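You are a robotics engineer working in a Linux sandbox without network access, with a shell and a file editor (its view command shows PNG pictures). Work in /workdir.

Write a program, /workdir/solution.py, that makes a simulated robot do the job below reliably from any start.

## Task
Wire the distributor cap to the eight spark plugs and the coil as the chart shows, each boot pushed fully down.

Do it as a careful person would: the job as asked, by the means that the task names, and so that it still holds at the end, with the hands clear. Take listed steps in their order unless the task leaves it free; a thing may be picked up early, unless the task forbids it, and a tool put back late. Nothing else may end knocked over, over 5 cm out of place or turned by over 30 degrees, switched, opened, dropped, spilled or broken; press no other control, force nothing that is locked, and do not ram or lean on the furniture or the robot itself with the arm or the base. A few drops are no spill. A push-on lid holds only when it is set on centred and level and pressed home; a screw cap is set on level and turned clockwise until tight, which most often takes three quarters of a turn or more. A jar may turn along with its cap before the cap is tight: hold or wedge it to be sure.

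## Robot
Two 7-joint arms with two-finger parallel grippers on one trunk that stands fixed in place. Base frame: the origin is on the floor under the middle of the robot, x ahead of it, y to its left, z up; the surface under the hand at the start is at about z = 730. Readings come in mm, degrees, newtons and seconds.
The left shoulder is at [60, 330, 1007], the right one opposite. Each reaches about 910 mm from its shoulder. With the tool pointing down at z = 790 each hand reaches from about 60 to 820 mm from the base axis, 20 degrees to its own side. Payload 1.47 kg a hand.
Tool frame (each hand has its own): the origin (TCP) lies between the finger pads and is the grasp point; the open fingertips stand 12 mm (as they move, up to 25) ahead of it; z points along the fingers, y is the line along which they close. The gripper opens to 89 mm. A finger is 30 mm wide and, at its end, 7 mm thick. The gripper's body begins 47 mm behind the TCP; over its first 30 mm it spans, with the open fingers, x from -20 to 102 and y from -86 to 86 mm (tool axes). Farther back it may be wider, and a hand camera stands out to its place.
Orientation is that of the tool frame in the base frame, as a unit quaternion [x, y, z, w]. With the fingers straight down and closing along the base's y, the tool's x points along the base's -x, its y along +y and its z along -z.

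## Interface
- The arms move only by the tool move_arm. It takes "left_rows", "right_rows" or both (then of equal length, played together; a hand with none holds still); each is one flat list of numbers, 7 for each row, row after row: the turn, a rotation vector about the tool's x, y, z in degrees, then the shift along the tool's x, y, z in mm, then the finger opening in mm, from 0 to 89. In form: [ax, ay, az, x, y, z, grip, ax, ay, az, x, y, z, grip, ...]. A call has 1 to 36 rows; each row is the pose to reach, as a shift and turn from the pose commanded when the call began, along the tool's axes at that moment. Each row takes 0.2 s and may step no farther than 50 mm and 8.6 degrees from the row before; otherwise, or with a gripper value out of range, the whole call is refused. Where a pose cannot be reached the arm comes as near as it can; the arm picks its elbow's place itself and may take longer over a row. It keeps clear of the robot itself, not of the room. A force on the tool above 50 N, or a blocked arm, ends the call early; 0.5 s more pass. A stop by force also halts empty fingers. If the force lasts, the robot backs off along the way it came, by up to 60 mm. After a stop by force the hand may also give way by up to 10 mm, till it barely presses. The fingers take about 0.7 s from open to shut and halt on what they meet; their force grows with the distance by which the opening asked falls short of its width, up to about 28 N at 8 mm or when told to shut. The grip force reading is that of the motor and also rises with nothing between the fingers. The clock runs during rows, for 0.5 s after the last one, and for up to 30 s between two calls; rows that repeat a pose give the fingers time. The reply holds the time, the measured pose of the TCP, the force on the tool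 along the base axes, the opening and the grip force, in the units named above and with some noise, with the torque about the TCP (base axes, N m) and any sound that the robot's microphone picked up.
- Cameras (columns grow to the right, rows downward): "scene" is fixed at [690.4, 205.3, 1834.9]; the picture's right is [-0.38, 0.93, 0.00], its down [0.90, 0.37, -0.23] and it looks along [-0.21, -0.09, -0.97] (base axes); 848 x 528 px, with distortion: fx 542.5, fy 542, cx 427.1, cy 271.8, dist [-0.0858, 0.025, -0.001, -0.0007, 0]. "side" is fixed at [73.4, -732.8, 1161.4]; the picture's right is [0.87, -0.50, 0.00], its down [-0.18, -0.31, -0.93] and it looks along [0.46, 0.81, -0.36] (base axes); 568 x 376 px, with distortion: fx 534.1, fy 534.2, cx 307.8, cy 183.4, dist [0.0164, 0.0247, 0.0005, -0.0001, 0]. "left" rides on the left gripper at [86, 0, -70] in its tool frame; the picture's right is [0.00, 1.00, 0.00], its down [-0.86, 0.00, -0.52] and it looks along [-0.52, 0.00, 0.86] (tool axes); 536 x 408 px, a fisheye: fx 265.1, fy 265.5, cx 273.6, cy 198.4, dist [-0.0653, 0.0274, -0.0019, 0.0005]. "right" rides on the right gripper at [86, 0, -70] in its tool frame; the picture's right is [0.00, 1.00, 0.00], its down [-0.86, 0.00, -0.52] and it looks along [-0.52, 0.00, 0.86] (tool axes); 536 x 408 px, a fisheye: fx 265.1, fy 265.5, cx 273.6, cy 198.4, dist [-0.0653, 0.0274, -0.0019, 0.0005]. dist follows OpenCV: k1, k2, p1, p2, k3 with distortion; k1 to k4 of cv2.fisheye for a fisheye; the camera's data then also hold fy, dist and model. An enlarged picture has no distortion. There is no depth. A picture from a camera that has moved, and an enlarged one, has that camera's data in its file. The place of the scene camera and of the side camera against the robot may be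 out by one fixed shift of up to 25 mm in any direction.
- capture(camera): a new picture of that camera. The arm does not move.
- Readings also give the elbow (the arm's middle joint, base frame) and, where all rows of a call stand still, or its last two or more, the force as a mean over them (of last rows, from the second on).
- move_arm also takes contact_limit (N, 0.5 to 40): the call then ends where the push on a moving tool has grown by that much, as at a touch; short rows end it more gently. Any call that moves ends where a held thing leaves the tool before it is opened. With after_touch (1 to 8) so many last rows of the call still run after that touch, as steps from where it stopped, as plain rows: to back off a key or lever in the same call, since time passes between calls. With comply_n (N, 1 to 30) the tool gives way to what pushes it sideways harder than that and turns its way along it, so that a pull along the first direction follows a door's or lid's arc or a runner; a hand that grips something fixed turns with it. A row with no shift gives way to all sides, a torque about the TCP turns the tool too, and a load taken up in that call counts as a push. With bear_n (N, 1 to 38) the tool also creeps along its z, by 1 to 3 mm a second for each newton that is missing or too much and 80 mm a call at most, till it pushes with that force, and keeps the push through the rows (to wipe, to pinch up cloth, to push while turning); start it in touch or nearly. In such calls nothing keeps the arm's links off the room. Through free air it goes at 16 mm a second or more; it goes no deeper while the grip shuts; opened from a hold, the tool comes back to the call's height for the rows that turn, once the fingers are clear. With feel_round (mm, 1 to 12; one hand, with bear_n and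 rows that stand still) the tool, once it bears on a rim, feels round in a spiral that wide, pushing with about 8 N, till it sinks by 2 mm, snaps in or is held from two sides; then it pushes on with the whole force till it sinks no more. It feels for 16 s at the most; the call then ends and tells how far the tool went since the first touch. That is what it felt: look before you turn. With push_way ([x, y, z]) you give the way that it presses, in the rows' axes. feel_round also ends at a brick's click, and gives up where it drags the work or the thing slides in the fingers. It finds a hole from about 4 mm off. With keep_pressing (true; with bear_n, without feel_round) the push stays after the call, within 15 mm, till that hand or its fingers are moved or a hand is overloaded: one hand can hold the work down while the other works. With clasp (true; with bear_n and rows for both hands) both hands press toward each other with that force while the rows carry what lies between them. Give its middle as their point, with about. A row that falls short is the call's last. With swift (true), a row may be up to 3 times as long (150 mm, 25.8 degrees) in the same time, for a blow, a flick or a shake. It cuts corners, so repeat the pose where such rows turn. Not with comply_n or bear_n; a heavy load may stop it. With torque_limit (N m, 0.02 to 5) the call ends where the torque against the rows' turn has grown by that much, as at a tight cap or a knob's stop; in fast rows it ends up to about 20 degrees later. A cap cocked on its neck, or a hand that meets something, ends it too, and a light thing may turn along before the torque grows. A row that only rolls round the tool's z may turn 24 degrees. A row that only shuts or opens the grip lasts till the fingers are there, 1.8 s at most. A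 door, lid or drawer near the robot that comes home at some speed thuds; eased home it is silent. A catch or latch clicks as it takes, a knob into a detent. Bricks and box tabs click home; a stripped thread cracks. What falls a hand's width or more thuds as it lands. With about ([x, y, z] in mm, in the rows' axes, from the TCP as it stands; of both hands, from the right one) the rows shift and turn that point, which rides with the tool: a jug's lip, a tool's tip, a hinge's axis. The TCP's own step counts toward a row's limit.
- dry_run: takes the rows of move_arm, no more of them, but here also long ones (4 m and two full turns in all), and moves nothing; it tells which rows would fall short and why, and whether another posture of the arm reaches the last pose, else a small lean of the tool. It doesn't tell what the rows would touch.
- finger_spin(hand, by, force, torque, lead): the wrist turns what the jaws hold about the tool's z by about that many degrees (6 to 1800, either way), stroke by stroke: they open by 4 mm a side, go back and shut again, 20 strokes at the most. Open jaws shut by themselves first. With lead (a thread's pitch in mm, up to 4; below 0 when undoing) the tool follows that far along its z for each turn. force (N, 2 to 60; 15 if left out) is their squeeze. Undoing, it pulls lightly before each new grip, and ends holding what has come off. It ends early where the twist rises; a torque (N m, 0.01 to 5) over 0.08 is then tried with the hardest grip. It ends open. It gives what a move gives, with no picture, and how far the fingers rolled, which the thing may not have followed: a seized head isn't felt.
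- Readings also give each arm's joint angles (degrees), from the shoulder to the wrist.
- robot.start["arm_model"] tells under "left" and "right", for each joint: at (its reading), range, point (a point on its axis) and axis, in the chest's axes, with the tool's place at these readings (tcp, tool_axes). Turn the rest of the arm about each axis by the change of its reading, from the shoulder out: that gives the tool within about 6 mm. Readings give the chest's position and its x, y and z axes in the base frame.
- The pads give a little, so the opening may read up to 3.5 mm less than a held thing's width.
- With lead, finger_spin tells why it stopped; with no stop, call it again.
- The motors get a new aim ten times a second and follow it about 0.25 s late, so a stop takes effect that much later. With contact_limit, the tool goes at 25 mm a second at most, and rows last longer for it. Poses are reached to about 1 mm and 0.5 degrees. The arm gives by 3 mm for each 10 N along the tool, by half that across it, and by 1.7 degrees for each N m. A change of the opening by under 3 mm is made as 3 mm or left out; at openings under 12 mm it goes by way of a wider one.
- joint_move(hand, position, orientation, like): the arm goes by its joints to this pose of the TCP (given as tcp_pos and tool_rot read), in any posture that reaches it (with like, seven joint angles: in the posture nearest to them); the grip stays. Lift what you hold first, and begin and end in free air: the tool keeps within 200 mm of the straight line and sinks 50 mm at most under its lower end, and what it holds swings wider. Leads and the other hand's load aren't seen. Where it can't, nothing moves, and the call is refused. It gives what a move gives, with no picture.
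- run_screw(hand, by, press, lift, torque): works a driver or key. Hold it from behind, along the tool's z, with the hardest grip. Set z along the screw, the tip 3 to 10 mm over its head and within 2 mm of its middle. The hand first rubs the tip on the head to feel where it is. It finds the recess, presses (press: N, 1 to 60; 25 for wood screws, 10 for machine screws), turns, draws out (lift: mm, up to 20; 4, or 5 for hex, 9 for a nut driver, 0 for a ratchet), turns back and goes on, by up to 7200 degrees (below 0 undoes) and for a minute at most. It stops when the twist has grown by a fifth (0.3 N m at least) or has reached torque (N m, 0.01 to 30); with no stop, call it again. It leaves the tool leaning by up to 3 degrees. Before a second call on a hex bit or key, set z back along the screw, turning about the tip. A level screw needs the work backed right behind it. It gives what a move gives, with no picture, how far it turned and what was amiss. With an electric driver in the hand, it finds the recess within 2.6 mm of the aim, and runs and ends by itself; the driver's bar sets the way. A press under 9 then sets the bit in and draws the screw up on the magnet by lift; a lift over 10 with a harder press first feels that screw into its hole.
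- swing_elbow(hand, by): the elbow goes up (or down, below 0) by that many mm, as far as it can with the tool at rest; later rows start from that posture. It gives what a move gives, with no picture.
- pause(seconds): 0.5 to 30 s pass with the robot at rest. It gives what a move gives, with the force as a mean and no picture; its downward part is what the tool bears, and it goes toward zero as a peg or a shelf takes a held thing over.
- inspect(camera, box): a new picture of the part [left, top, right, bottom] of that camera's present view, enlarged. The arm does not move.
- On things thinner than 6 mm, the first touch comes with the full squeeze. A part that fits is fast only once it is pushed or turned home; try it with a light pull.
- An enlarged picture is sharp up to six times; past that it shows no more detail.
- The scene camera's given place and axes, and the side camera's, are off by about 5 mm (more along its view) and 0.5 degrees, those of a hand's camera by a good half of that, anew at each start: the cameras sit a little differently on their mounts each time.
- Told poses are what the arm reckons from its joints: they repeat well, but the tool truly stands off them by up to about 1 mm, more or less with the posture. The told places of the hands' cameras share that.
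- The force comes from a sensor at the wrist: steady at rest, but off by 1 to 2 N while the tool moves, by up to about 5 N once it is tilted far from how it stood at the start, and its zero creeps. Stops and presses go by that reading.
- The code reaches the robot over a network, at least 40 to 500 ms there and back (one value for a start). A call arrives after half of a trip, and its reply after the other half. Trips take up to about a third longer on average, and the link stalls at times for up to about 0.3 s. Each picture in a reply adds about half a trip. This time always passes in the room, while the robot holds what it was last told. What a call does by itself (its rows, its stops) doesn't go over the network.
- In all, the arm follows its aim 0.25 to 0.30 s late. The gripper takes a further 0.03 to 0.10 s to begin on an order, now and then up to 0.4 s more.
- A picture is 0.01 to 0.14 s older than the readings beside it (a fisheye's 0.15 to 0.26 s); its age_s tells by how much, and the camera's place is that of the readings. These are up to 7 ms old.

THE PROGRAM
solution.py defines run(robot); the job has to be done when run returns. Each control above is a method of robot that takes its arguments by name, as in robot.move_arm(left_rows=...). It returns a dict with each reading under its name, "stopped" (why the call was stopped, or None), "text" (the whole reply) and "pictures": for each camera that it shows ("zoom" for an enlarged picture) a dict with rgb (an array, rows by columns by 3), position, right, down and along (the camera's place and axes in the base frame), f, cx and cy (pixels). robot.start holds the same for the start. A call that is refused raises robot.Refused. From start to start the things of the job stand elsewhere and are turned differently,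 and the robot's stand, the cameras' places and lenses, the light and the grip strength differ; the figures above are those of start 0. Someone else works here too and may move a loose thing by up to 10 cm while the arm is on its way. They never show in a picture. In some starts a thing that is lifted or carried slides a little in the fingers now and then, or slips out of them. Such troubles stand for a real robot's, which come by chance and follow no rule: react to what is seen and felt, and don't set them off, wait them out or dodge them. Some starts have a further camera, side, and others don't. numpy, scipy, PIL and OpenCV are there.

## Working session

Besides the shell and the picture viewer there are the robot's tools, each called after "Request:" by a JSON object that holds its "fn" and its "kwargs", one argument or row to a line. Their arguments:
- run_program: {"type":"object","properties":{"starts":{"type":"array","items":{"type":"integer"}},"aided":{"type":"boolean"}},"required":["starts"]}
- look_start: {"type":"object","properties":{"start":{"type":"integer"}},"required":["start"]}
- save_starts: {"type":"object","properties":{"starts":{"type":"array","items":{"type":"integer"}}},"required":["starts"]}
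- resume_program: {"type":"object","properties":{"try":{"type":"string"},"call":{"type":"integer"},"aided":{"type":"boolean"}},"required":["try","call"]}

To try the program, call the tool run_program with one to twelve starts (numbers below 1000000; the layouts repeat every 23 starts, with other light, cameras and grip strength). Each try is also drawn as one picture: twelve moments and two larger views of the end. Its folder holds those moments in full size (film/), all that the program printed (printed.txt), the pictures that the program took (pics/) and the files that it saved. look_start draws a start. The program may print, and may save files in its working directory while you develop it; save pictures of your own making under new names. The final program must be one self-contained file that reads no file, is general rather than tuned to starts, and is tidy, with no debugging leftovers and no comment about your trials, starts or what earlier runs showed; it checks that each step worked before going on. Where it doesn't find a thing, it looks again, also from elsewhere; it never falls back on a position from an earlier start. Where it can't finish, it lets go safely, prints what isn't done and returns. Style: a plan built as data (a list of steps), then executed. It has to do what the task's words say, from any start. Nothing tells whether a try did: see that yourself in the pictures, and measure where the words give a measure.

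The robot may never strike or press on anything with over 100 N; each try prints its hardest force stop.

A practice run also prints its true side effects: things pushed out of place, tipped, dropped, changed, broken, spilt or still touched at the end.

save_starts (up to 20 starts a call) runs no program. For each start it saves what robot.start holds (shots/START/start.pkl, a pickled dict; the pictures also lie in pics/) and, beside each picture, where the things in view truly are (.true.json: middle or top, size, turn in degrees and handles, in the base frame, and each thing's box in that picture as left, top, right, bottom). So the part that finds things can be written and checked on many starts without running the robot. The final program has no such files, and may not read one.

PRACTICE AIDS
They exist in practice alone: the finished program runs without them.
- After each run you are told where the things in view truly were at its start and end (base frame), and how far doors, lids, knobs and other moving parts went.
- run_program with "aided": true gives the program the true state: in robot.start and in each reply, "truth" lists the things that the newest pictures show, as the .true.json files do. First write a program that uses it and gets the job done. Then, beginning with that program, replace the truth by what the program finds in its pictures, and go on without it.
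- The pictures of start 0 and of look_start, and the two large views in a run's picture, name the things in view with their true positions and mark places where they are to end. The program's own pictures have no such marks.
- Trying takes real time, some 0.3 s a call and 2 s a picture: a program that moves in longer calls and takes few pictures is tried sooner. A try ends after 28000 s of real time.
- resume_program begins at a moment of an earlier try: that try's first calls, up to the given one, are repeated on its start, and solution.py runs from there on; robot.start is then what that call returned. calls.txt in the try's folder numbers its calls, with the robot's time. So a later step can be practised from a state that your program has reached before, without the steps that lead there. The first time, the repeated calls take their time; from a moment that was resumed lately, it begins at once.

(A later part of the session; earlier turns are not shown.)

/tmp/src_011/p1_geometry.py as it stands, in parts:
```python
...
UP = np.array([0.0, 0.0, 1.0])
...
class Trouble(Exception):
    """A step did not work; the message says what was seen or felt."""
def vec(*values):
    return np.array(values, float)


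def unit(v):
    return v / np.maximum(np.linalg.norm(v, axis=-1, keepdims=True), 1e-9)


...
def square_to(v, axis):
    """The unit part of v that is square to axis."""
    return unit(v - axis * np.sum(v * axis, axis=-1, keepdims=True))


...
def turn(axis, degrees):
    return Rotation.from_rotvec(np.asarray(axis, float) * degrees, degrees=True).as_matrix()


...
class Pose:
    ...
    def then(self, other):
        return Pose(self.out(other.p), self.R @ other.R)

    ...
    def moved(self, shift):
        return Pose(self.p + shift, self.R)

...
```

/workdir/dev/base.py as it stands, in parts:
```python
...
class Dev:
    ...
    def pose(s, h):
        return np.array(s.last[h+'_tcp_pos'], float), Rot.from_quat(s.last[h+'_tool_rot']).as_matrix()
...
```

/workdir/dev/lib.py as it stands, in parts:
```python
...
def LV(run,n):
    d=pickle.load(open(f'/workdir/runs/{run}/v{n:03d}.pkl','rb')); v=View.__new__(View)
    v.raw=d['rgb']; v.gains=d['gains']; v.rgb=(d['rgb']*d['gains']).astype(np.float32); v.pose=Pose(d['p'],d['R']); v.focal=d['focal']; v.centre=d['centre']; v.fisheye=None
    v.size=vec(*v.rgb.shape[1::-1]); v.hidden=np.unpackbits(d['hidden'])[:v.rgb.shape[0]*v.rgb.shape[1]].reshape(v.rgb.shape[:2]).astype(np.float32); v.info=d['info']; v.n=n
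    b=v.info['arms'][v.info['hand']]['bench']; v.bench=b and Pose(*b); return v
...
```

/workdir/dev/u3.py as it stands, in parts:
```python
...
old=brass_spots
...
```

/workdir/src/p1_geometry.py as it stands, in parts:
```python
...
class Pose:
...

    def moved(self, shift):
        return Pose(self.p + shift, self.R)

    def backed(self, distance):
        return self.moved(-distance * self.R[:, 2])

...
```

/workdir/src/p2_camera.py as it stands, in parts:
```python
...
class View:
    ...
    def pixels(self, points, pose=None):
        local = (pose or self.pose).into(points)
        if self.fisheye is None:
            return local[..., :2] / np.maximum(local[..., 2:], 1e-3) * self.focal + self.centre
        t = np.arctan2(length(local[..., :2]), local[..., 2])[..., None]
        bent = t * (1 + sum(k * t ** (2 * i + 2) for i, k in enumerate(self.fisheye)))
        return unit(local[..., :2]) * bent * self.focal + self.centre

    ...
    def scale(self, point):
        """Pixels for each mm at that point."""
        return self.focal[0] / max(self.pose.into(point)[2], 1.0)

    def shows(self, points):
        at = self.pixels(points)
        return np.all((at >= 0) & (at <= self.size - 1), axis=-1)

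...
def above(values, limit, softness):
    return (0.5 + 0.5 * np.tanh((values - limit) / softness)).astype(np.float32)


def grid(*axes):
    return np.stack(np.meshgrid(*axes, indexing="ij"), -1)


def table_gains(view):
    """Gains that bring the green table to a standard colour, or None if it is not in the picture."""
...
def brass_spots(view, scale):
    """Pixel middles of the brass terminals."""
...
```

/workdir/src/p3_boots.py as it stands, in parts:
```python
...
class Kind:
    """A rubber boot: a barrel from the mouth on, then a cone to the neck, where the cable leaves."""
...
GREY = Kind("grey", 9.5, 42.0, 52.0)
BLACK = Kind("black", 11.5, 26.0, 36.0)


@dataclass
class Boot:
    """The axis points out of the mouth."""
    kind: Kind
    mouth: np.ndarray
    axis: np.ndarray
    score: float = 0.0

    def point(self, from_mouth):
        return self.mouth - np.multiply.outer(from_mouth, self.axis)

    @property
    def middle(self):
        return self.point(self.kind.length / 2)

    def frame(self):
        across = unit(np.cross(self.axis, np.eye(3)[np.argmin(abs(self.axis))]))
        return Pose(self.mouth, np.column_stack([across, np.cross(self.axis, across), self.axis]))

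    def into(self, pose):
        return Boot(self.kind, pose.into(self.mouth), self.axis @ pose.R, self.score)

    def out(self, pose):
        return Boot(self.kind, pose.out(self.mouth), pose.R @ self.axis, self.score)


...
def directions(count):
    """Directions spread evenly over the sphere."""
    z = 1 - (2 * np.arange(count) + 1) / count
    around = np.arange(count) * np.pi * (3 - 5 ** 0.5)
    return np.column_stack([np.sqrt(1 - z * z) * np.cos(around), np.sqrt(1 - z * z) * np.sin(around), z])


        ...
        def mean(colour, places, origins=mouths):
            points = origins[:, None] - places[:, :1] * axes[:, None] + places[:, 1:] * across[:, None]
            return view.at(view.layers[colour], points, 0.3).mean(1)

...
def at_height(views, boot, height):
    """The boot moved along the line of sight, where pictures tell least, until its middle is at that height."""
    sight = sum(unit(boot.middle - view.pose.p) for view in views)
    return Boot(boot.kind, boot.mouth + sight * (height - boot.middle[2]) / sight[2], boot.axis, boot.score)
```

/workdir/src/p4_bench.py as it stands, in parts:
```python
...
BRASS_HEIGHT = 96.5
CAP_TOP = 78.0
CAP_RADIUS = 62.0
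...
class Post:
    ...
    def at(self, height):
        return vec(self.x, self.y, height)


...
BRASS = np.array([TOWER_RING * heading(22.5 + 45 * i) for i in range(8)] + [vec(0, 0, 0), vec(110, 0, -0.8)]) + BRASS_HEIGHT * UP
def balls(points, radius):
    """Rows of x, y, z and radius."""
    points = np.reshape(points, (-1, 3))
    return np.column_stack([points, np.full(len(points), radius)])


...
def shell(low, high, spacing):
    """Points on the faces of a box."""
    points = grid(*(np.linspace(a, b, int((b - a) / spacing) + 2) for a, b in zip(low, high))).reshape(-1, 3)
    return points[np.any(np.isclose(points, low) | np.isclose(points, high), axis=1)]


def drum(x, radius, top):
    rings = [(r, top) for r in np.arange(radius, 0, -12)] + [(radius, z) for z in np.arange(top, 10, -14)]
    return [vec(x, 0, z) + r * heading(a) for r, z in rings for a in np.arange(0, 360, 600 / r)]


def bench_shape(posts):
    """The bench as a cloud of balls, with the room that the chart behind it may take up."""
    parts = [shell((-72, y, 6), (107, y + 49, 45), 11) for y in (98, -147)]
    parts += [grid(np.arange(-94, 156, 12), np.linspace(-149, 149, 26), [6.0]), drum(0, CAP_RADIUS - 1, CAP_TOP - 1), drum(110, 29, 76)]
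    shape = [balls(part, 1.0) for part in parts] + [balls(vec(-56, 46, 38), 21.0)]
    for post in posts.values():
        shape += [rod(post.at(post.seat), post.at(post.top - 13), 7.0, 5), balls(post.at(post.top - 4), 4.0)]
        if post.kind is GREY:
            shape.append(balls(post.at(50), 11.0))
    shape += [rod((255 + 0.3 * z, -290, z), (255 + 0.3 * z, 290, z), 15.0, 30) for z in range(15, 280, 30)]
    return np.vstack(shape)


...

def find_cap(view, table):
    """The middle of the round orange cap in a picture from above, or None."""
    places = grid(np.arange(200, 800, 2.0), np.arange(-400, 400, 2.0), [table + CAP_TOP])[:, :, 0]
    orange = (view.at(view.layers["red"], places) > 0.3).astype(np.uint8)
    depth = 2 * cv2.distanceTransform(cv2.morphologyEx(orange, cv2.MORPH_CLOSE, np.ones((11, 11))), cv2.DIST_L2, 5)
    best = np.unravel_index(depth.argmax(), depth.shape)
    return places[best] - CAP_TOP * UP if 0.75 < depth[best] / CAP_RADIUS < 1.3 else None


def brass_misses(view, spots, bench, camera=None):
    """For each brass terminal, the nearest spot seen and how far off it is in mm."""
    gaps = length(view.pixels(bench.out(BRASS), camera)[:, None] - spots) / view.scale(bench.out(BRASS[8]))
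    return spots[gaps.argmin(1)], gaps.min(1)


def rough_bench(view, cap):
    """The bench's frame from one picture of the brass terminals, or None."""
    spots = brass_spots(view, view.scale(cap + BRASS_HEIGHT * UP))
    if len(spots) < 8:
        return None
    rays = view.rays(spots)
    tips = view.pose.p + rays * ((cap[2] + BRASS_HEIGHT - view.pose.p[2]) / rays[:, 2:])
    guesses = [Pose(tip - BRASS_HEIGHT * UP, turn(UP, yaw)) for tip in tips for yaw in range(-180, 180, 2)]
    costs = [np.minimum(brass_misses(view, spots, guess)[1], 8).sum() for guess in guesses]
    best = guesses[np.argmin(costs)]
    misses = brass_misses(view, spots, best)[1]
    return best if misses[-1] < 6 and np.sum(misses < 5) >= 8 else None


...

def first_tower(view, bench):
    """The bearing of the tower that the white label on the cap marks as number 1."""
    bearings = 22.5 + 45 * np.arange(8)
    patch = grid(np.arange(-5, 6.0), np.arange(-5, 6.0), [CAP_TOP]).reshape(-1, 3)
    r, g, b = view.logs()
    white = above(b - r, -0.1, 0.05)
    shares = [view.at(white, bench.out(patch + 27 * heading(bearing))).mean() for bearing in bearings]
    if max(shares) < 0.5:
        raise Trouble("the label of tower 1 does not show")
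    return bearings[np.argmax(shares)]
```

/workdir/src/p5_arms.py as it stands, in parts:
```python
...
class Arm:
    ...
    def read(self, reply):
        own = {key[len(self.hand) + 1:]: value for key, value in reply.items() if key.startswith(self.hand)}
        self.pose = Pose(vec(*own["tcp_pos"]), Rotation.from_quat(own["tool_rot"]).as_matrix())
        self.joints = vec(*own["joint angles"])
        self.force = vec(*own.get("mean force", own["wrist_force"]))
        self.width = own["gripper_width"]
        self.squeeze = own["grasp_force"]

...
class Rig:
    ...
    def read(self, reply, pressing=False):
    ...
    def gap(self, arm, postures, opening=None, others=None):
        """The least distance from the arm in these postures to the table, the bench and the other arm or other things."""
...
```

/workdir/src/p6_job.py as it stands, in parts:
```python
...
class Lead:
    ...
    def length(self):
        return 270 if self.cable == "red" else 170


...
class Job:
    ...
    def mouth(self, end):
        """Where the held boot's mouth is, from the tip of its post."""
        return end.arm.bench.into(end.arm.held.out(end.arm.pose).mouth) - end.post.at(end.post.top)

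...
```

View /workdir/v/a.png

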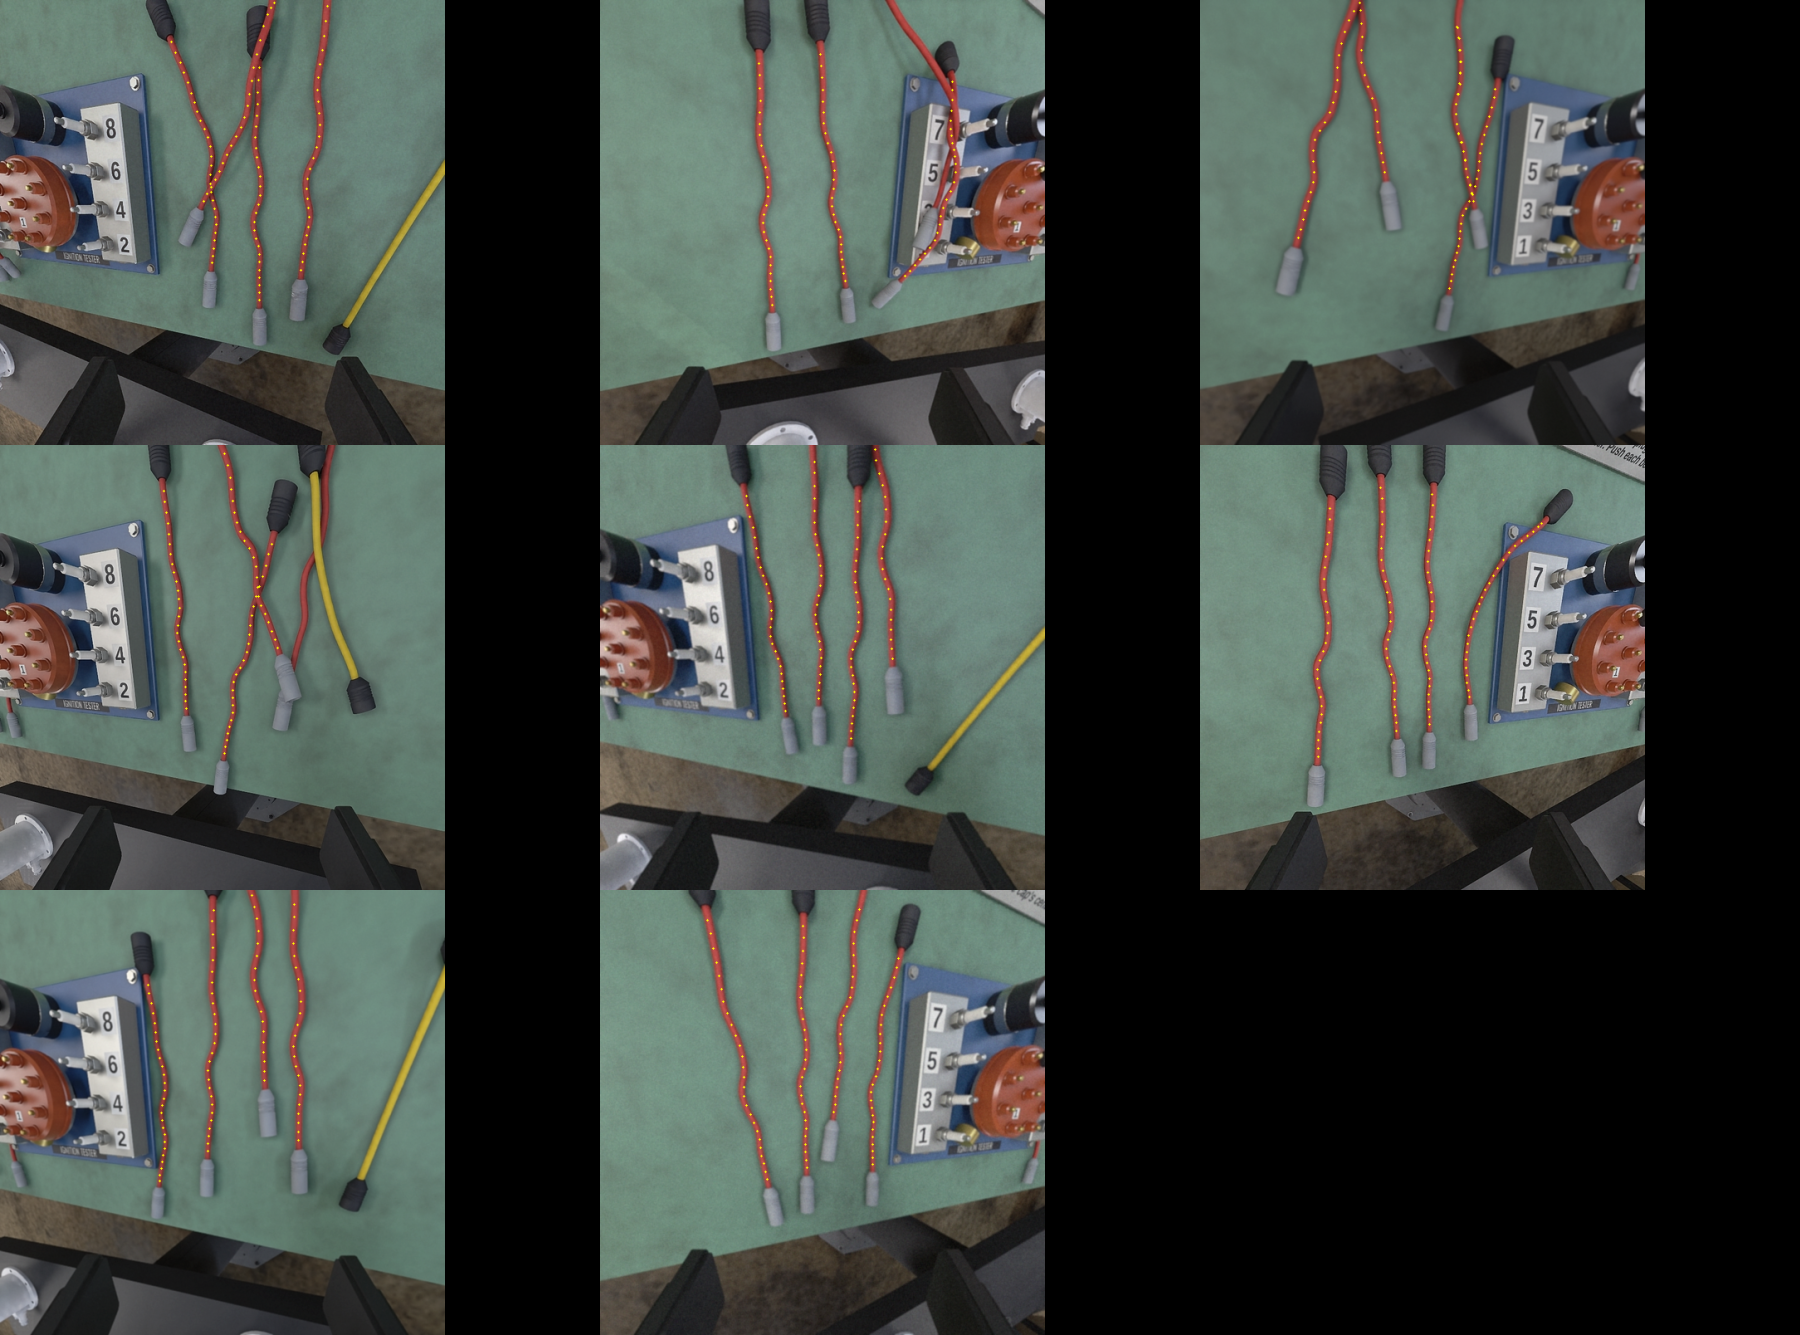

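```bash
cd /workdir && cp -r src dev/src_013 && python3 - <<'E'
import re
def sub(path, old, new, count=1):
    s=open(path).read(); assert s.count(old)>=1, (path, old[:60]); open(path,'w').write(s.replace(old,new,count))
# ---- p3
p='src/p3_boots.py'
sub(p,'''BLACK = Kind("black", 11.5, 26.0, 36.0)
''','''BLACK = Kind("black", 11.5, 26.0, 36.0)
CORD = Kind("cable", 3.5, 40.0, 40.0)
''')
sub(p,'''    """The axis points out of the mouth."""''','''    """A boot, or a short piece of cable taken as one. The axis points out of the mouth."""''')
sub(p,'''    def into(self, pose):
        return Boot(''','''    def moved(self, shift):
        return Boot(self.kind, self.mouth + shift, self.axis, self.score)

    def into(self, pose):
        return Boot(''')
sub(p,'''    return Boot(boot.kind, boot.mouth + sight * (height - boot.middle[2]) / sight[2], boot.axis, boot.score)
''','''    return boot.moved(sight * (height - boot.middle[2]) / sight[2])


def neck_shift(view, boot, cable):
    """How far toward its mouth a boot lies from where it is thought to be, going by where its cable begins.

    It is zero where the picture does not tell that from no shift at all.
    """
    neck = boot.point(boot.kind.length)
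    sight = unit(view.pose.p - neck)
    facing, slant = square_to(sight, boot.axis), length(np.cross(sight, boot.axis))
    shifts = np.arange(-26, 26.1, 0.5)
    strip = neck + 4.5 * facing + shifts[:, None, None] * boot.axis + vec(-1, 0, 1)[:, None] * np.cross(boot.axis, facing)
    wire = view.at(view.layers[cable], strip, 0.3).mean(1)
    falls = np.lib.stride_tricks.sliding_window_view(wire, 25) @ np.sign(np.arange(12, -13, -1)) / 12
    best = np.argmax(falls * (1 - 0.3 * (shifts[12:-12] / 20) ** 2))
    shift = shifts[12 + best]
    return float(shift) if slant > 0.5 and falls[best] > 0.6 and abs(shift) * slant > 2.4 else 0.0


def trace(views, boot, cable, table):
    """Points 10 mm apart on the cable that leaves a boot, from its neck on and as far as it shows."""
    layers = [cv2.GaussianBlur(view.layers[cable], (0, 0), 1.5 * view.scale(boot.middle)) for view in views]
    ways, way, points = directions(3000), -boot.axis, [boot.point(boot.kind.length)]
    for _ in range(26):
        near = ways[ways @ way > 0.85]
        probes = points[-1] + near[:, None] * vec(7, 14, 21)[:, None]
        seen = np.min([view.at(layer, probes) for view, layer in zip(views, layers)], 0)
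        fit = (seen * above(probes[..., 2], table + 1, 1.5)).mean(1)
        best = np.argmax(fit + near @ way)
        if fit[best] < 0.4:
            break
        way = near[best]
        points.append(points[-1] + 10 * way)
    return np.array(points)
''')
# ---- p4
p='src/p4_bench.py'
sub(p,'''    parts = [shell((-72, y, 6), (107, y + 49, 45), 11) for y in (98, -147)]
    parts += [grid(np.arange(-94, 156, 12), np.linspace(-149, 149, 26), [6.0]), drum(0, CAP_RADIUS - 1, CAP_TOP - 1), drum(110, 29, 76)]
    shape = [balls(part, 1.0) for part in parts] + [balls(vec(-56, 46, 38), 21.0)]
''','''    parts = [shell((-75, y, 5), (109, y + 60, 45), 9) for y in (99, -159)]
    parts += [grid(np.linspace(-99, 149, 26), np.linspace(-169, 169, 35), [5.0]), drum(0, CAP_RADIUS - 1, CAP_TOP - 1), drum(110, 29, 76)]
    shape = [balls(part, 1.0) for part in parts] + [balls(vec(-56, 46, 38), 21.0), balls(grid([-91, 141], [-161, 161], [7]), 7.0)]
''')
s=open(p).read()
a=s.index('def find_cap'); b=s.index('def brass_misses'); s=s[:a]+s[b:]
a=s.index('def rough_bench'); b=s.index('def first_tower')
s=s[:a]+'''def rough_bench(view, target):
    """The bench's frame from one picture of the brass terminals, which lie as high as the target, or None."""
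    spots = brass_spots(view, view.scale(target))
    if len(spots) < 8:
        return None
    rays = view.rays(spots)
    tips = view.pose.p + rays * ((target[2] - view.pose.p[2]) / rays[:, 2:])
    guesses = [Pose(tip - BRASS_HEIGHT * UP, turn(UP, yaw)) for tip in tips for yaw in range(-180, 180, 2)]
    costs = [np.minimum(brass_misses(view, spots, guess)[1], 8).sum() for guess in guesses]
    best = guesses[np.argmin(costs)]
    misses = brass_misses(view, spots, best)[1]
    return best if misses[-1] < 6 and np.sum(misses < 5) >= 8 else None


def adjust_bench(views, rough):
    """The bench's frame and the error of the camera's mount, from pictures of the terminals from all round.

    Each picture's own place is allowed a small error too.
    """
    spots = [brass_spots(view, view.scale(rough.out(BRASS[8]))) for view in views]
    seen = [(view, found) for view, found in zip(views, spots) if len(found)]
    spreads = np.repeat([np.inf, 3, 0.3, 0.6], [4, 3, 3, 3 * len(seen)])

    def unpack(x):
        error = Pose(x[4:7], turn(x[7:10], 1))
        cameras = [view.pose.then(error).moved(shift) for (view, _), shift in zip(seen, x[10:].reshape(-1, 3))]
        return Pose(rough.p + x[:3], rough.R @ turn(UP, x[3])), error, cameras

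    def misses(x, matches):
        bench, _, cameras = unpack(x)
        gaps = [(view.pixels(bench.out(BRASS), camera) - near)[ok] / view.scale(bench.out(BRASS[8]))
                for (view, _), camera, (near, ok) in zip(seen, cameras, matches)]
        return np.concatenate([np.vstack(gaps).ravel() / 0.15, x / spreads])

    x = np.zeros(len(spreads))
    for gate in (16, 8, 3, 1.5):
        bench, _, cameras = unpack(x)
        nearest = [brass_misses(view, found, bench, camera) for (view, found), camera in zip(seen, cameras)]
        matches = [(near, gaps < gate) for near, gaps in nearest]
        if sum(ok.sum() >= 6 for _, ok in matches) < 4:
            raise Trouble("the brass terminals do not show clearly enough")
        x = least_squares(misses, x, loss="soft_l1", x_scale="jac", args=(matches,)).x
    return unpack(x)[:2]


'''+s[b:]
open(p,'w').write(s)
E
cat > dev/w5.py <<'E'
exec(open('/workdir/dev/lib.py').read())
for run in sorted(glob.glob('/workdir/runs/01[23]_*')):
    run=os.path.basename(run); fs=sorted(glob.glob(f'/workdir/runs/{run}/v*_calibrate.jpg'))
    v=LV(run,1); g=table_gains(v); v.rgb*=g; r0=rough_bench(v,vec(470,30,730+96.5))
    if len(fs)<2 or run=='012_start3': print(run,r0.p); continue
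    row=[]; t=time.time()
    for f in fs:
        n=int(os.path.basename(f)[1:4]); vs=[LV(run,k) for k in range(n,n+6)]
        B,err=adjust_bench(vs,r0); vs[0].pose=vs[0].pose.then(err); row.append((B,first_tower(vs[0],B)))
    print(run,'rough',(r0.p-row[0][0].p).round(),'%.1f'%r0.gap(row[0][0])[1],'LR',(row[0][0].p-row[1][0].p).round(1),'%.2f'%row[0][0].gap(row[1][0])[1],row[0][1],row[1][1],'z %.1f'%row[0][0].p[2],'%.1fs'%(time.time()-t))
E
python3 dev/w5.py
```

```text
012_start0 rough [-0. -2. -1.] 1.0 LR [-0.3  1.6  1.1] 0.06 157.5 157.5 z 731.1 0.4s
012_start1 rough [1. 1. 0.] 0.9 LR [ 0.6 -0.2 -1.7] 0.11 157.5 157.5 z 729.8 0.6s
012_start19 rough [ 1. -2.  0.] 0.6 LR [-0.7 -0.7 -0.3] 0.02 157.5 157.5 z 729.9 0.4s
012_start3 [505.88 -57.49 730.  ]
012_start4 rough [-2. -4.  0.] 0.8 LR [ 0.8 -0.   0.9] 0.12 157.5 157.5 z 729.8 0.4s
012_start5 rough [ 1.  5. -0.] 1.1 LR [-0.1  0.2  0.8] 0.17 157.5 157.5 z 730.5 0.4s
012_start6 rough [-0.  4.  1.] 0.9 LR [-1.1 -0.1 -1.2] 0.01 157.5 157.5 z 729.4 0.5s
012_start7 rough [ 6. -2.  0.] 0.0 LR [ 0.1  0.8 -0.1] 0.02 157.5 157.5 z 729.6 0.4s
013_start0 rough [-1. -1. -1.] 1.1 LR [-0.6  1.7  0.8] 0.09 157.5 157.5 z 730.7 0.3s
013_start1 [505.57  37.88 730.  ]
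013_start11 rough [-3.  1.  1.] 0.1 LR [ 0.6 -0.4 -0.5] 0.01 157.5 157.5 z 728.9 0.4s
013_start12 rough [ 2. -2.  0.] 0.7 LR [-0.2  1.6 -0.7] 0.13 157.5 157.5 z 729.5 0.4s
013_start13 rough [ 2.  2. -1.] 0.1 LR [-0.2 -1.6  1.5] 0.39 157.5 157.5 z 730.9 0.4s
013_start14 rough [ 1. -1.  1.] 0.8 LR [-0.1 -0.9 -0.9] 0.01 157.5 157.5 z 728.8 0.3s
013_start15 rough [ 0. -1.  1.] 0.3 LR [ 0.2 -1.1  0.6] 0.21 157.5 157.5 z 729.5 0.4s
013_start16 rough [7. 2. 0.] 0.5 LR [ 1.3  0.2 -1.3] 0.02 157.5 157.5 z 729.5 0.4s
013_start2 rough [0. 1. 0.] 0.5 LR [2.2 0.6 0.3] 0.17 157.5 157.5 z 729.5 0.4s
013_start3 rough [-3.  0.  1.] 0.2 LR [ 0.7 -0.1 -0.7] 0.11 157.5 157.5 z 729.1 0.4s
013_start8 rough [1. 2. 0.] 0.1 LR [ 0.8 -0.1  0.7] 0.04 157.5 157.5 z 730.0 0.4s
013_start9 rough [1. 2. 1.] 0.5 LR [ 0.8 -0.9 -0.4] 0.21 157.5 157.5 z 729.3 0.4s
```

```bash
cd /workdir && ls && wc -l src/*.py dev/*.py | tail -60 && cat build.sh && cat src/p1_geometry.py src/p2_camera.py
```

```text
build.sh
dev
pics
runs
shots
solution.py
src
start0
v
    88 src/p1_geometry.py
    91 src/p2_camera.py
   250 src/p3_boots.py
   146 src/p4_bench.py
   370 src/p5_arms.py
   471 src/p6_job.py
    82 dev/base.py
    18 dev/ck.py
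    23 dev/e1.py
    25 dev/e2.py
    24 dev/e3.py
    15 dev/e4.py
    30 dev/e5.py
    24 dev/e6.py
    25 dev/kin.py
    26 dev/lib.py
    91 dev/mock.py
    10 dev/mont.py
     7 dev/res.py
    17 dev/t1.py
    13 dev/t10.py
    13 dev/t11.py
    13 dev/t2.py
    25 dev/t3.py
    14 dev/t4.py
    17 dev/t5.py
    15 dev/t6.py
    24 dev/t7.py
    29 dev/t8.py
     8 dev/t9.py
    10 dev/u1.py
    15 dev/u10.py
    17 dev/u11.py
    12 dev/u12.py
    15 dev/u13.py
    20 dev/u2.py
    24 dev/u3.py
    14 dev/u4.py
     5 dev/u5.py
     8 dev/u6.py
    12 dev/u7.py
    33 dev/u8.py
    10 dev/u9.py
    12 dev/w1.py
    18 dev/w2.py
    46 dev/w3.py
    32 dev/w4.py
    10 dev/w5.py
   107 dev/wrap.py
     1 dev/x1.py
  2425 total
#!/bin/bash
# usage: build.sh [final | extra dev files...]
cd /workdir
if [ "$1" = final ]; then cat src/p*.py > solution.py; else cat src/p*.py dev/wrap.py "$@" > solution.py; fi
python3 -c "import ast;ast.parse(open('solution.py').read())" && wc -l solution.py
"""Wires a V8 distributor cap to its eight spark plugs and the coil, with two arms."""
from dataclasses import dataclass
from functools import cached_property
from itertools import product

import cv2
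import numpy as np
from scipy.optimize import least_squares
from scipy.spatial.distance import cdist
from scipy.spatial.transform import Rotation

# ---------------------------------------------------------------- geometry (mm, degrees)

UP = np.array([0.0, 0.0, 1.0])
FINGERS_DOWN = np.diag([-1.0, 1.0, -1.0])


class Trouble(Exception):
    """A step did not work; the message says what was seen or felt."""


def vec(*values):
    return np.array(values, float)


def unit(v):
    return v / np.maximum(np.linalg.norm(v, axis=-1, keepdims=True), 1e-9)


def length(v):
    return np.linalg.norm(v, axis=-1)


def square_to(v, axis):
    """The unit part of v that is square to axis."""
    return unit(v - axis * np.sum(v * axis, axis=-1, keepdims=True))


def angle_between(a, b):
    return float(np.degrees(np.arccos(np.clip(unit(a) @ unit(b), -1, 1))))


def turn(axis, degrees):
    return Rotation.from_rotvec(np.asarray(axis, float) * degrees, degrees=True).as_matrix()


def turn_vector(matrix):
    return Rotation.from_matrix(matrix).as_rotvec(degrees=True)


def heading(degrees):
    return vec(np.cos(np.radians(degrees)), np.sin(np.radians(degrees)), 0)


def attitude(yaw, tilt):
    """Fingers down, tipped away from the camera's side by tilt; at yaw 0 the camera is on the robot's side."""
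    return turn(UP, yaw) @ turn((0, 1, 0), -tilt) @ FINGERS_DOWN


@dataclass
class Pose:
    p: np.ndarray
    R: np.ndarray

    def out(self, local):
        return np.asarray(local, float) @ self.R.T + self.p

    def into(self, points):
        return (np.asarray(points, float) - self.p) @ self.R

    def then(self, other):
        return Pose(self.out(other.p), self.R @ other.R)

    def inverse(self):
        return Pose(-self.p @ self.R, self.R.T)

    def moved(self, shift):
        return Pose(self.p + shift, self.R)

    def backed(self, distance):
        return self.moved(-distance * self.R[:, 2])

    def toward(self, other, share):
        return Pose(self.p + share * (other.p - self.p), self.R @ turn(turn_vector(self.R.T @ other.R), share))

    def gap(self, other):
        return float(length(other.p - self.p)), float(length(turn_vector(self.R.T @ other.R)))


# ---------------------------------------------------------------- pictures

TABLE_TINT = vec(0.80, 1.0, 0.90)


class View:
    """One picture with its camera; the camera's axes are right, down and along."""

    def __init__(self, picture):
        self.rgb = np.asarray(picture["rgb"], np.float32)
        axes = np.array([picture["right"], picture["down"], picture["along"]], float).T
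        self.pose = Pose(vec(*picture["position"]), Rotation.from_matrix(axes).as_matrix())
        self.focal = vec(picture["f"], picture.get("fy", picture["f"]))
        self.centre = vec(picture["cx"], picture["cy"])
        self.fisheye = picture["dist"] if picture.get("model") == "fisheye" else None
        self.size = vec(*self.rgb.shape[1::-1])
        self.hidden = np.zeros(self.rgb.shape[:2], np.float32)

    @cached_property
    def layers(self):
        return colour_layers(self)

    def pixels(self, points, pose=None):
        local = (pose or self.pose).into(points)
        if self.fisheye is None:
            return local[..., :2] / np.maximum(local[..., 2:], 1e-3) * self.focal + self.centre
        t = np.arctan2(length(local[..., :2]), local[..., 2])[..., None]
        bent = t * (1 + sum(k * t ** (2 * i + 2) for i, k in enumerate(self.fisheye)))
        return unit(local[..., :2]) * bent * self.focal + self.centre

    def rays(self, pixels):
        flat = (np.asarray(pixels, float) - self.centre) / self.focal
        return unit(np.concatenate([flat, np.ones_like(flat[..., :1])], -1) @ self.pose.R.T)

    def scale(self, point):
        """Pixels for each mm at that point."""
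        return self.focal[0] / max(self.pose.into(point)[2], 1.0)

    def shows(self, points):
        at = self.pixels(points)
        return np.all((at >= 0) & (at <= self.size - 1), axis=-1)

    def hide(self, points):
        """Marks what the hull of these points covers as hidden."""
        ahead = points[self.pose.into(points)[:, 2] > 5]
        if len(ahead) > 2:
            cv2.fillConvexPoly(self.hidden, cv2.convexHull(np.clip(self.pixels(ahead), -3e4, 3e4).astype(np.int32)), 1.0)

    def at(self, layer, points, outside=0.0):
        return sample(layer, self.pixels(points), outside)

    def logs(self, blur=1.0):
        """The logarithms of red, green and blue."""
        return np.log(cv2.GaussianBlur(self.rgb, (0, 0), blur) + 6).transpose(2, 0, 1)


def sample(layer, pixels, outside=0.0):
    flat = np.clip(pixels.reshape(-1, 2), -9, 9999).astype(np.float32)
    padded = np.resize(flat, (-(-len(flat) // 1024), 1024, 2))
    values = cv2.remap(layer, padded, None, cv2.INTER_LINEAR, borderValue=[outside] * 4)
    return values.reshape(-1, *layer.shape[2:])[:len(flat)].reshape(pixels.shape[:-1] + layer.shape[2:])


def above(values, limit, softness):
    return (0.5 + 0.5 * np.tanh((values - limit) / softness)).astype(np.float32)


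def grid(*axes):
    return np.stack(np.meshgrid(*axes, indexing="ij"), -1)


def table_gains(view):
    """Gains that bring the green table to a standard colour, or None if it is not in the picture."""
    r, g, b = view.logs()
    green = (g - r > 0.1) & (g - b > -0.03) & (g - r < 0.45)
    if green.mean() < 0.03:
        return None
    return (130 * TABLE_TINT / np.median(view.rgb[green], axis=0)).astype(np.float32)


def brass_spots(view, scale):
    """Pixel middles of the brass terminals."""
    r, g, b = view.logs()
    mask = ((g - b - 0.5 * abs(r - g) > 0.1) & (r - g < 0.45) & (r - g > -0.02)).astype(np.uint8)
    mask = cv2.morphologyEx(mask, cv2.MORPH_OPEN, np.ones((3, 3)))
    mask = cv2.morphologyEx(mask, cv2.MORPH_CLOSE, np.ones((5, 5)))
    outlines = cv2.findContours(mask, cv2.RETR_EXTERNAL, cv2.CHAIN_APPROX_NONE)[0]
    blobs = [cv2.moments(cv2.convexHull(outline)) for outline in outlines]
    spots = [(m["m10"] / m["m00"], m["m01"] / m["m00"]) for m in blobs if 12 < m["m00"] / scale ** 2 < 100]
    return np.array(spots).reshape(-1, 2)
```

```bash
cd /workdir && cat src/p3_boots.py
```

```text
# ---------------------------------------------------------------- finding boots in pictures


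@dataclass(frozen=True)
class Kind:
    """A rubber boot: a barrel from the mouth on, then a cone to the neck, where the cable leaves."""
    colour: str
    radius: float
    barrel: float
    length: float

    def rings(self):
        """Points on its outline, with the mouth at the origin and opening along z."""
        profile = [(0, self.radius), (self.barrel, self.radius), (self.length, 5.5)]
        return np.array([r * heading(a) - s * UP for s, r in profile for a in range(0, 360, 10)])


GREY = Kind("grey", 9.5, 42.0, 52.0)
BLACK = Kind("black", 11.5, 26.0, 36.0)
CORD = Kind("cable", 3.5, 40.0, 40.0)


@dataclass
class Boot:
    """A boot, or a short piece of cable taken as one. The axis points out of the mouth."""
    kind: Kind
    mouth: np.ndarray
    axis: np.ndarray
    score: float = 0.0

    def point(self, from_mouth):
        return self.mouth - np.multiply.outer(from_mouth, self.axis)

    @property
    def middle(self):
        return self.point(self.kind.length / 2)

    def frame(self):
        across = unit(np.cross(self.axis, np.eye(3)[np.argmin(abs(self.axis))]))
        return Pose(self.mouth, np.column_stack([across, np.cross(self.axis, across), self.axis]))

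    def moved(self, shift):
        return Boot(self.kind, self.mouth + shift, self.axis, self.score)

    def into(self, pose):
        return Boot(self.kind, pose.into(self.mouth), self.axis @ pose.R, self.score)

    def out(self, pose):
        return Boot(self.kind, pose.out(self.mouth), pose.R @ self.axis, self.score)


def colour_layers(view):
    """For each colour, how well each pixel fits it, from 0 to 1."""
    r, g, b = view.logs()
    magenta, blue, light = r + b - 2 * g, b - r, g - np.log(136)
    rubber = above(magenta, -0.11, 0.06) * above(-magenta, -0.38, 0.08)
    layers = {
        "grey": rubber * above(blue, 0.02, 0.05) * above(-blue, -0.25, 0.05) * above(light, -0.7, 0.12) * above(-light, -0.4, 0.1),
        "black": rubber * above(blue, -0.05, 0.08) * above(-blue, -0.36, 0.08) * above(-light, 0.55, 0.12),
        "red": above(r - g, 0.35, 0.1) * above(magenta, 0.3, 0.1),
        "yellow": above(g - b, 0.45, 0.1) * above(r - g, -0.02, 0.05) * above(g - r, -0.3, 0.05),
    }
    return {colour: layer + view.hidden * (0.3 - layer) for colour, layer in layers.items()}


def directions(count):
    """Directions spread evenly over the sphere."""
    z = 1 - (2 * np.arange(count) + 1) / count
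    around = np.arange(count) * np.pi * (3 - 5 ** 0.5)
    return np.column_stack([np.sqrt(1 - z * z) * np.cos(around), np.sqrt(1 - z * z) * np.sin(around), z])


def boot_scores(views, kind, cable, mouths, axes):
    """How much each guess looks like a boot with its cable; 1 at best."""
    r, size = kind.radius, kind.length
    inner = grid(np.linspace(0.08, 0.8, 5) * size, vec(-0.7, 0, 0.7) * r).reshape(-1, 2)
    outer = grid(np.linspace(0.1, 0.8, 4) * size, vec(-r - 2.5, r + 2.5)).reshape(-1, 2)
    stub = grid(size + vec(3, 7, 12), vec(0)).reshape(-1, 2)
    total = 0
    for view in views:
        sight = unit(mouths - view.pose.p)
        across = unit(np.cross(axes, sight))
        ahead = square_to(axes, sight) * (2.5 + r * abs(np.sum(axes * sight, -1, keepdims=True)))

        def mean(colour, places, origins=mouths):
            points = origins[:, None] - places[:, :1] * axes[:, None] + places[:, 1:] * across[:, None]
            return view.at(view.layers[colour], points, 0.3).mean(1)

        front = mean(kind.colour, grid(vec(0), vec(-0.4, 0, 0.4) * r).reshape(-1, 2), mouths + ahead)
        total = total + mean(kind.colour, inner) - 0.4 * mean(kind.colour, outer) - 0.2 * front + 0.5 * (mean(cable, stub) - 1)
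    return total / len(views)


def find_boots(views, kind, cable, places, axes=None, most=8):
    """The boots whose necks lie at or near the given places, best first."""
    axes = directions(300) if axes is None else axes
    middle = places.mean(0)
    near = []
    for view in views:
        blur = 3.5 * view.scale(middle)
        rubber, wire = (cv2.GaussianBlur(view.layers[colour], (0, 0), blur) for colour in (kind.colour, cable))
        near.append(view.at(np.minimum(np.minimum(rubber, wire) / 0.25, 1), places, 0.4))
    near = np.mean(near, 0)
    necks = places[np.argsort(-near)[:np.sum(near > 0.45)]]
    if not len(necks):
        return []
    necks = necks[np.sort(np.unique(necks // 6, axis=0, return_index=True)[1])[:700]]
    necks, axes = np.repeat(necks, len(axes), 0), np.tile(axes, (len(necks), 1))
    probes = [(cable, -8), (kind.colour, 0.4 * kind.length), (kind.colour, 0.85 * kind.length)]
    rough = sum(view.at(view.layers[colour], necks + s * axes, 0.3) for view in views for colour, s in probes)
    keep = np.argsort(-rough)[:12000]
    mouths, axes = necks[keep] + kind.length * axes[keep], axes[keep]
    scores = boot_scores(views, kind, cable, mouths, axes)
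    middles = mouths - kind.length / 2 * axes
    boots = []
    for _ in range(most):
        best = np.argmax(scores)
        if scores[best] < 0.1:
            break
        boot = climb(views, cable, Boot(kind, mouths[best], axes[best]))
        scores[(length(middles - middles[best]) < 15) | (length(middles - boot.middle) < 15)] = -1
        boots.append(boot)
    found = []
    for boot in sorted(boots, key=lambda b: -b.score):
        if boot.score > 0.35 and not any(same_in_a_view(views, boot, other) for other in found):
            found.append(boot)
    return found


def same_in_a_view(views, one, other):
    """Whether both claim the same patch of some picture."""
    return any(length(v.pixels(one.middle) - v.pixels(other.middle)) < 9 * v.scale(one.middle)
               and length(v.pixels(one.mouth) - v.pixels(other.mouth)) < 15 * v.scale(one.middle) for v in views)


def climb(views, cable, boot):
    """The best-looking boot near a guess."""
    random = np.random.default_rng(0)
    middle, axis, half = boot.middle, boot.axis, boot.kind.length / 2
    for spread in (3, 2.2, 1.5, 1, 0.7):
        noise = random.normal(size=(2, 200, 3)) * spread
        noise[:, 0] = 0
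        middles, axes = middle + noise[0], unit(axis + noise[1] / half)
        scores = boot_scores(views, boot.kind, cable, middles + half * axes, axes)
        best = np.argmax(scores)
        middle, axis = middles[best], axes[best]
    return Boot(boot.kind, middle + half * axis, axis, float(scores[best]))


def outline(view, boot):
    """Points of the boot that lie on its outline in a view, and the outline's outward normals in pixels."""
    points = boot.frame().out(boot.kind.rings())
    pixels = view.pixels(points)
    hull = cv2.convexHull(pixels.astype(np.float32), returnPoints=False).ravel()
    hull = np.append(hull, hull[0])
    steps = np.diff(pixels[hull], axis=0)
    run = np.append(0, np.cumsum(length(steps)))
    marks = (np.arange(70) + 0.5) / 70 * run[-1]
    normals = unit(steps[np.searchsorted(run, marks) - 1] @ [[0, -1], [1, 0]])
    on_outline = np.column_stack([np.interp(marks, run, points[hull, i]) for i in range(3)])
    outward = np.sum(normals * (view.pixels(on_outline) - pixels.mean(0)), 1, keepdims=True)
    return on_outline, normals * np.sign(outward)


def edges_seen(view, boot, reach):
    """Where the boot's outline shows: its points, their normals, the pixels of the edge, and weights."""
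    points, normals = outline(view, boot)
    scale = view.scale(boot.middle)
    offsets = np.arange(-reach - 1.5, reach + 1.51, 0.125)
    pixels = view.pixels(points)
    rubber = np.where(view.hidden > 0, np.nan, view.layers[boot.kind.colour]).astype(np.float32)
    profiles = sample(rubber, pixels[:, None] + normals[:, None] * offsets[:, None] * scale, np.nan)
    ramp = np.sin(np.linspace(0, 2 * np.pi, 25))
    falls = np.nan_to_num(np.lib.stride_tricks.sliding_window_view(profiles, 25, axis=1) @ ramp / ramp[:12].sum())
    offsets = offsets[12:-12]
    best = np.argmax(falls * (1 - 0.3 * (offsets / reach) ** 2), 1)
    found = pixels + normals * offsets[best, None] * scale
    strength = falls[np.arange(len(best)), best]
    clear = (strength > 0.3) & (abs(offsets[best]) < reach - 0.1)
    return points, normals / scale, found, np.where(clear, strength, 0)


def fit_boot(views, guess, loose=(4.0, 12.0), reaches=(4, 3, 2, 1.5)):
    """Fits the outline to the edges. loose is how far (mm, degrees) the guess may be out.

    The score of the result is the share of the outline that lies on an edge.
    """
    frame = Pose(guess.middle, guess.frame().R)
    half = guess.kind.length / 2

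    def placed(x):
        return Pose(frame.p + x[:3], frame.R @ turn((x[3], x[4], 0), 1))

    x = np.zeros(5)
    for reach in reaches:
        pose = placed(x)
        boot = Boot(guess.kind, pose.out(half * UP), pose.R[:, 2])
        edges = [(view, *edges_seen(view, boot, reach)) for view in views]

        def misses(x):
            now = placed(x)
            return np.concatenate([np.sum((view.pixels(now.out(pose.into(points))) - found) * normals, 1) * weights
                                   for view, points, normals, found, weights in edges])

        x = least_squares(lambda x: np.concatenate([misses(x) / 0.5, x[:3] / loose[0], x[3:] / loose[1]]),
                          x, loss="cauchy", max_nfev=15).x
    weights = np.concatenate([edge[-1] for edge in edges])
    pose = placed(x)
    return Boot(guess.kind, pose.out(half * UP), pose.R[:, 2], float(np.mean(abs(misses(x)) < 0.8 * weights)))


def at_height(views, boot, height):
    """The boot moved along the line of sight, where pictures tell least, until its middle is at that height."""
    sight = sum(unit(boot.middle - view.pose.p) for view in views)
    return boot.moved(sight * (height - boot.middle[2]) / sight[2])


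def neck_shift(view, boot, cable):
    """How far toward its mouth a boot lies from where it is thought to be, going by where its cable begins.

    It is zero where the picture does not tell that from no shift at all.
    """
    neck = boot.point(boot.kind.length)
    sight = unit(view.pose.p - neck)
    facing, slant = square_to(sight, boot.axis), length(np.cross(sight, boot.axis))
    shifts = np.arange(-26, 26.1, 0.5)
    strip = neck + 4.5 * facing + shifts[:, None, None] * boot.axis + vec(-1, 0, 1)[:, None] * np.cross(boot.axis, facing)
    wire = view.at(view.layers[cable], strip, 0.3).mean(1)
    falls = np.lib.stride_tricks.sliding_window_view(wire, 25) @ np.sign(np.arange(12, -13, -1)) / 12
    best = np.argmax(falls * (1 - 0.3 * (shifts[12:-12] / 20) ** 2))
    shift = shifts[12 + best]
    return float(shift) if slant > 0.5 and falls[best] > 0.6 and abs(shift) * slant > 2.4 else 0.0


def trace(views, boot, cable, table):
    """Points 10 mm apart on the cable that leaves a boot, from its neck on and as far as it shows."""
    layers = [cv2.GaussianBlur(view.layers[cable], (0, 0), 1.5 * view.scale(boot.middle)) for view in views]
    ways, way, points = directions(3000), -boot.axis, [boot.point(boot.kind.length)]
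    for _ in range(26):
        near = ways[ways @ way > 0.85]
        probes = points[-1] + near[:, None] * vec(7, 14, 21)[:, None]
        seen = np.min([view.at(layer, probes) for view, layer in zip(views, layers)], 0)
        fit = (seen * above(probes[..., 2], table + 1, 1.5)).mean(1)
        best = np.argmax(fit + near @ way)
        if fit[best] < 0.4:
            break
        way = near[best]
        points.append(points[-1] + 10 * way)
    return np.array(points)
```

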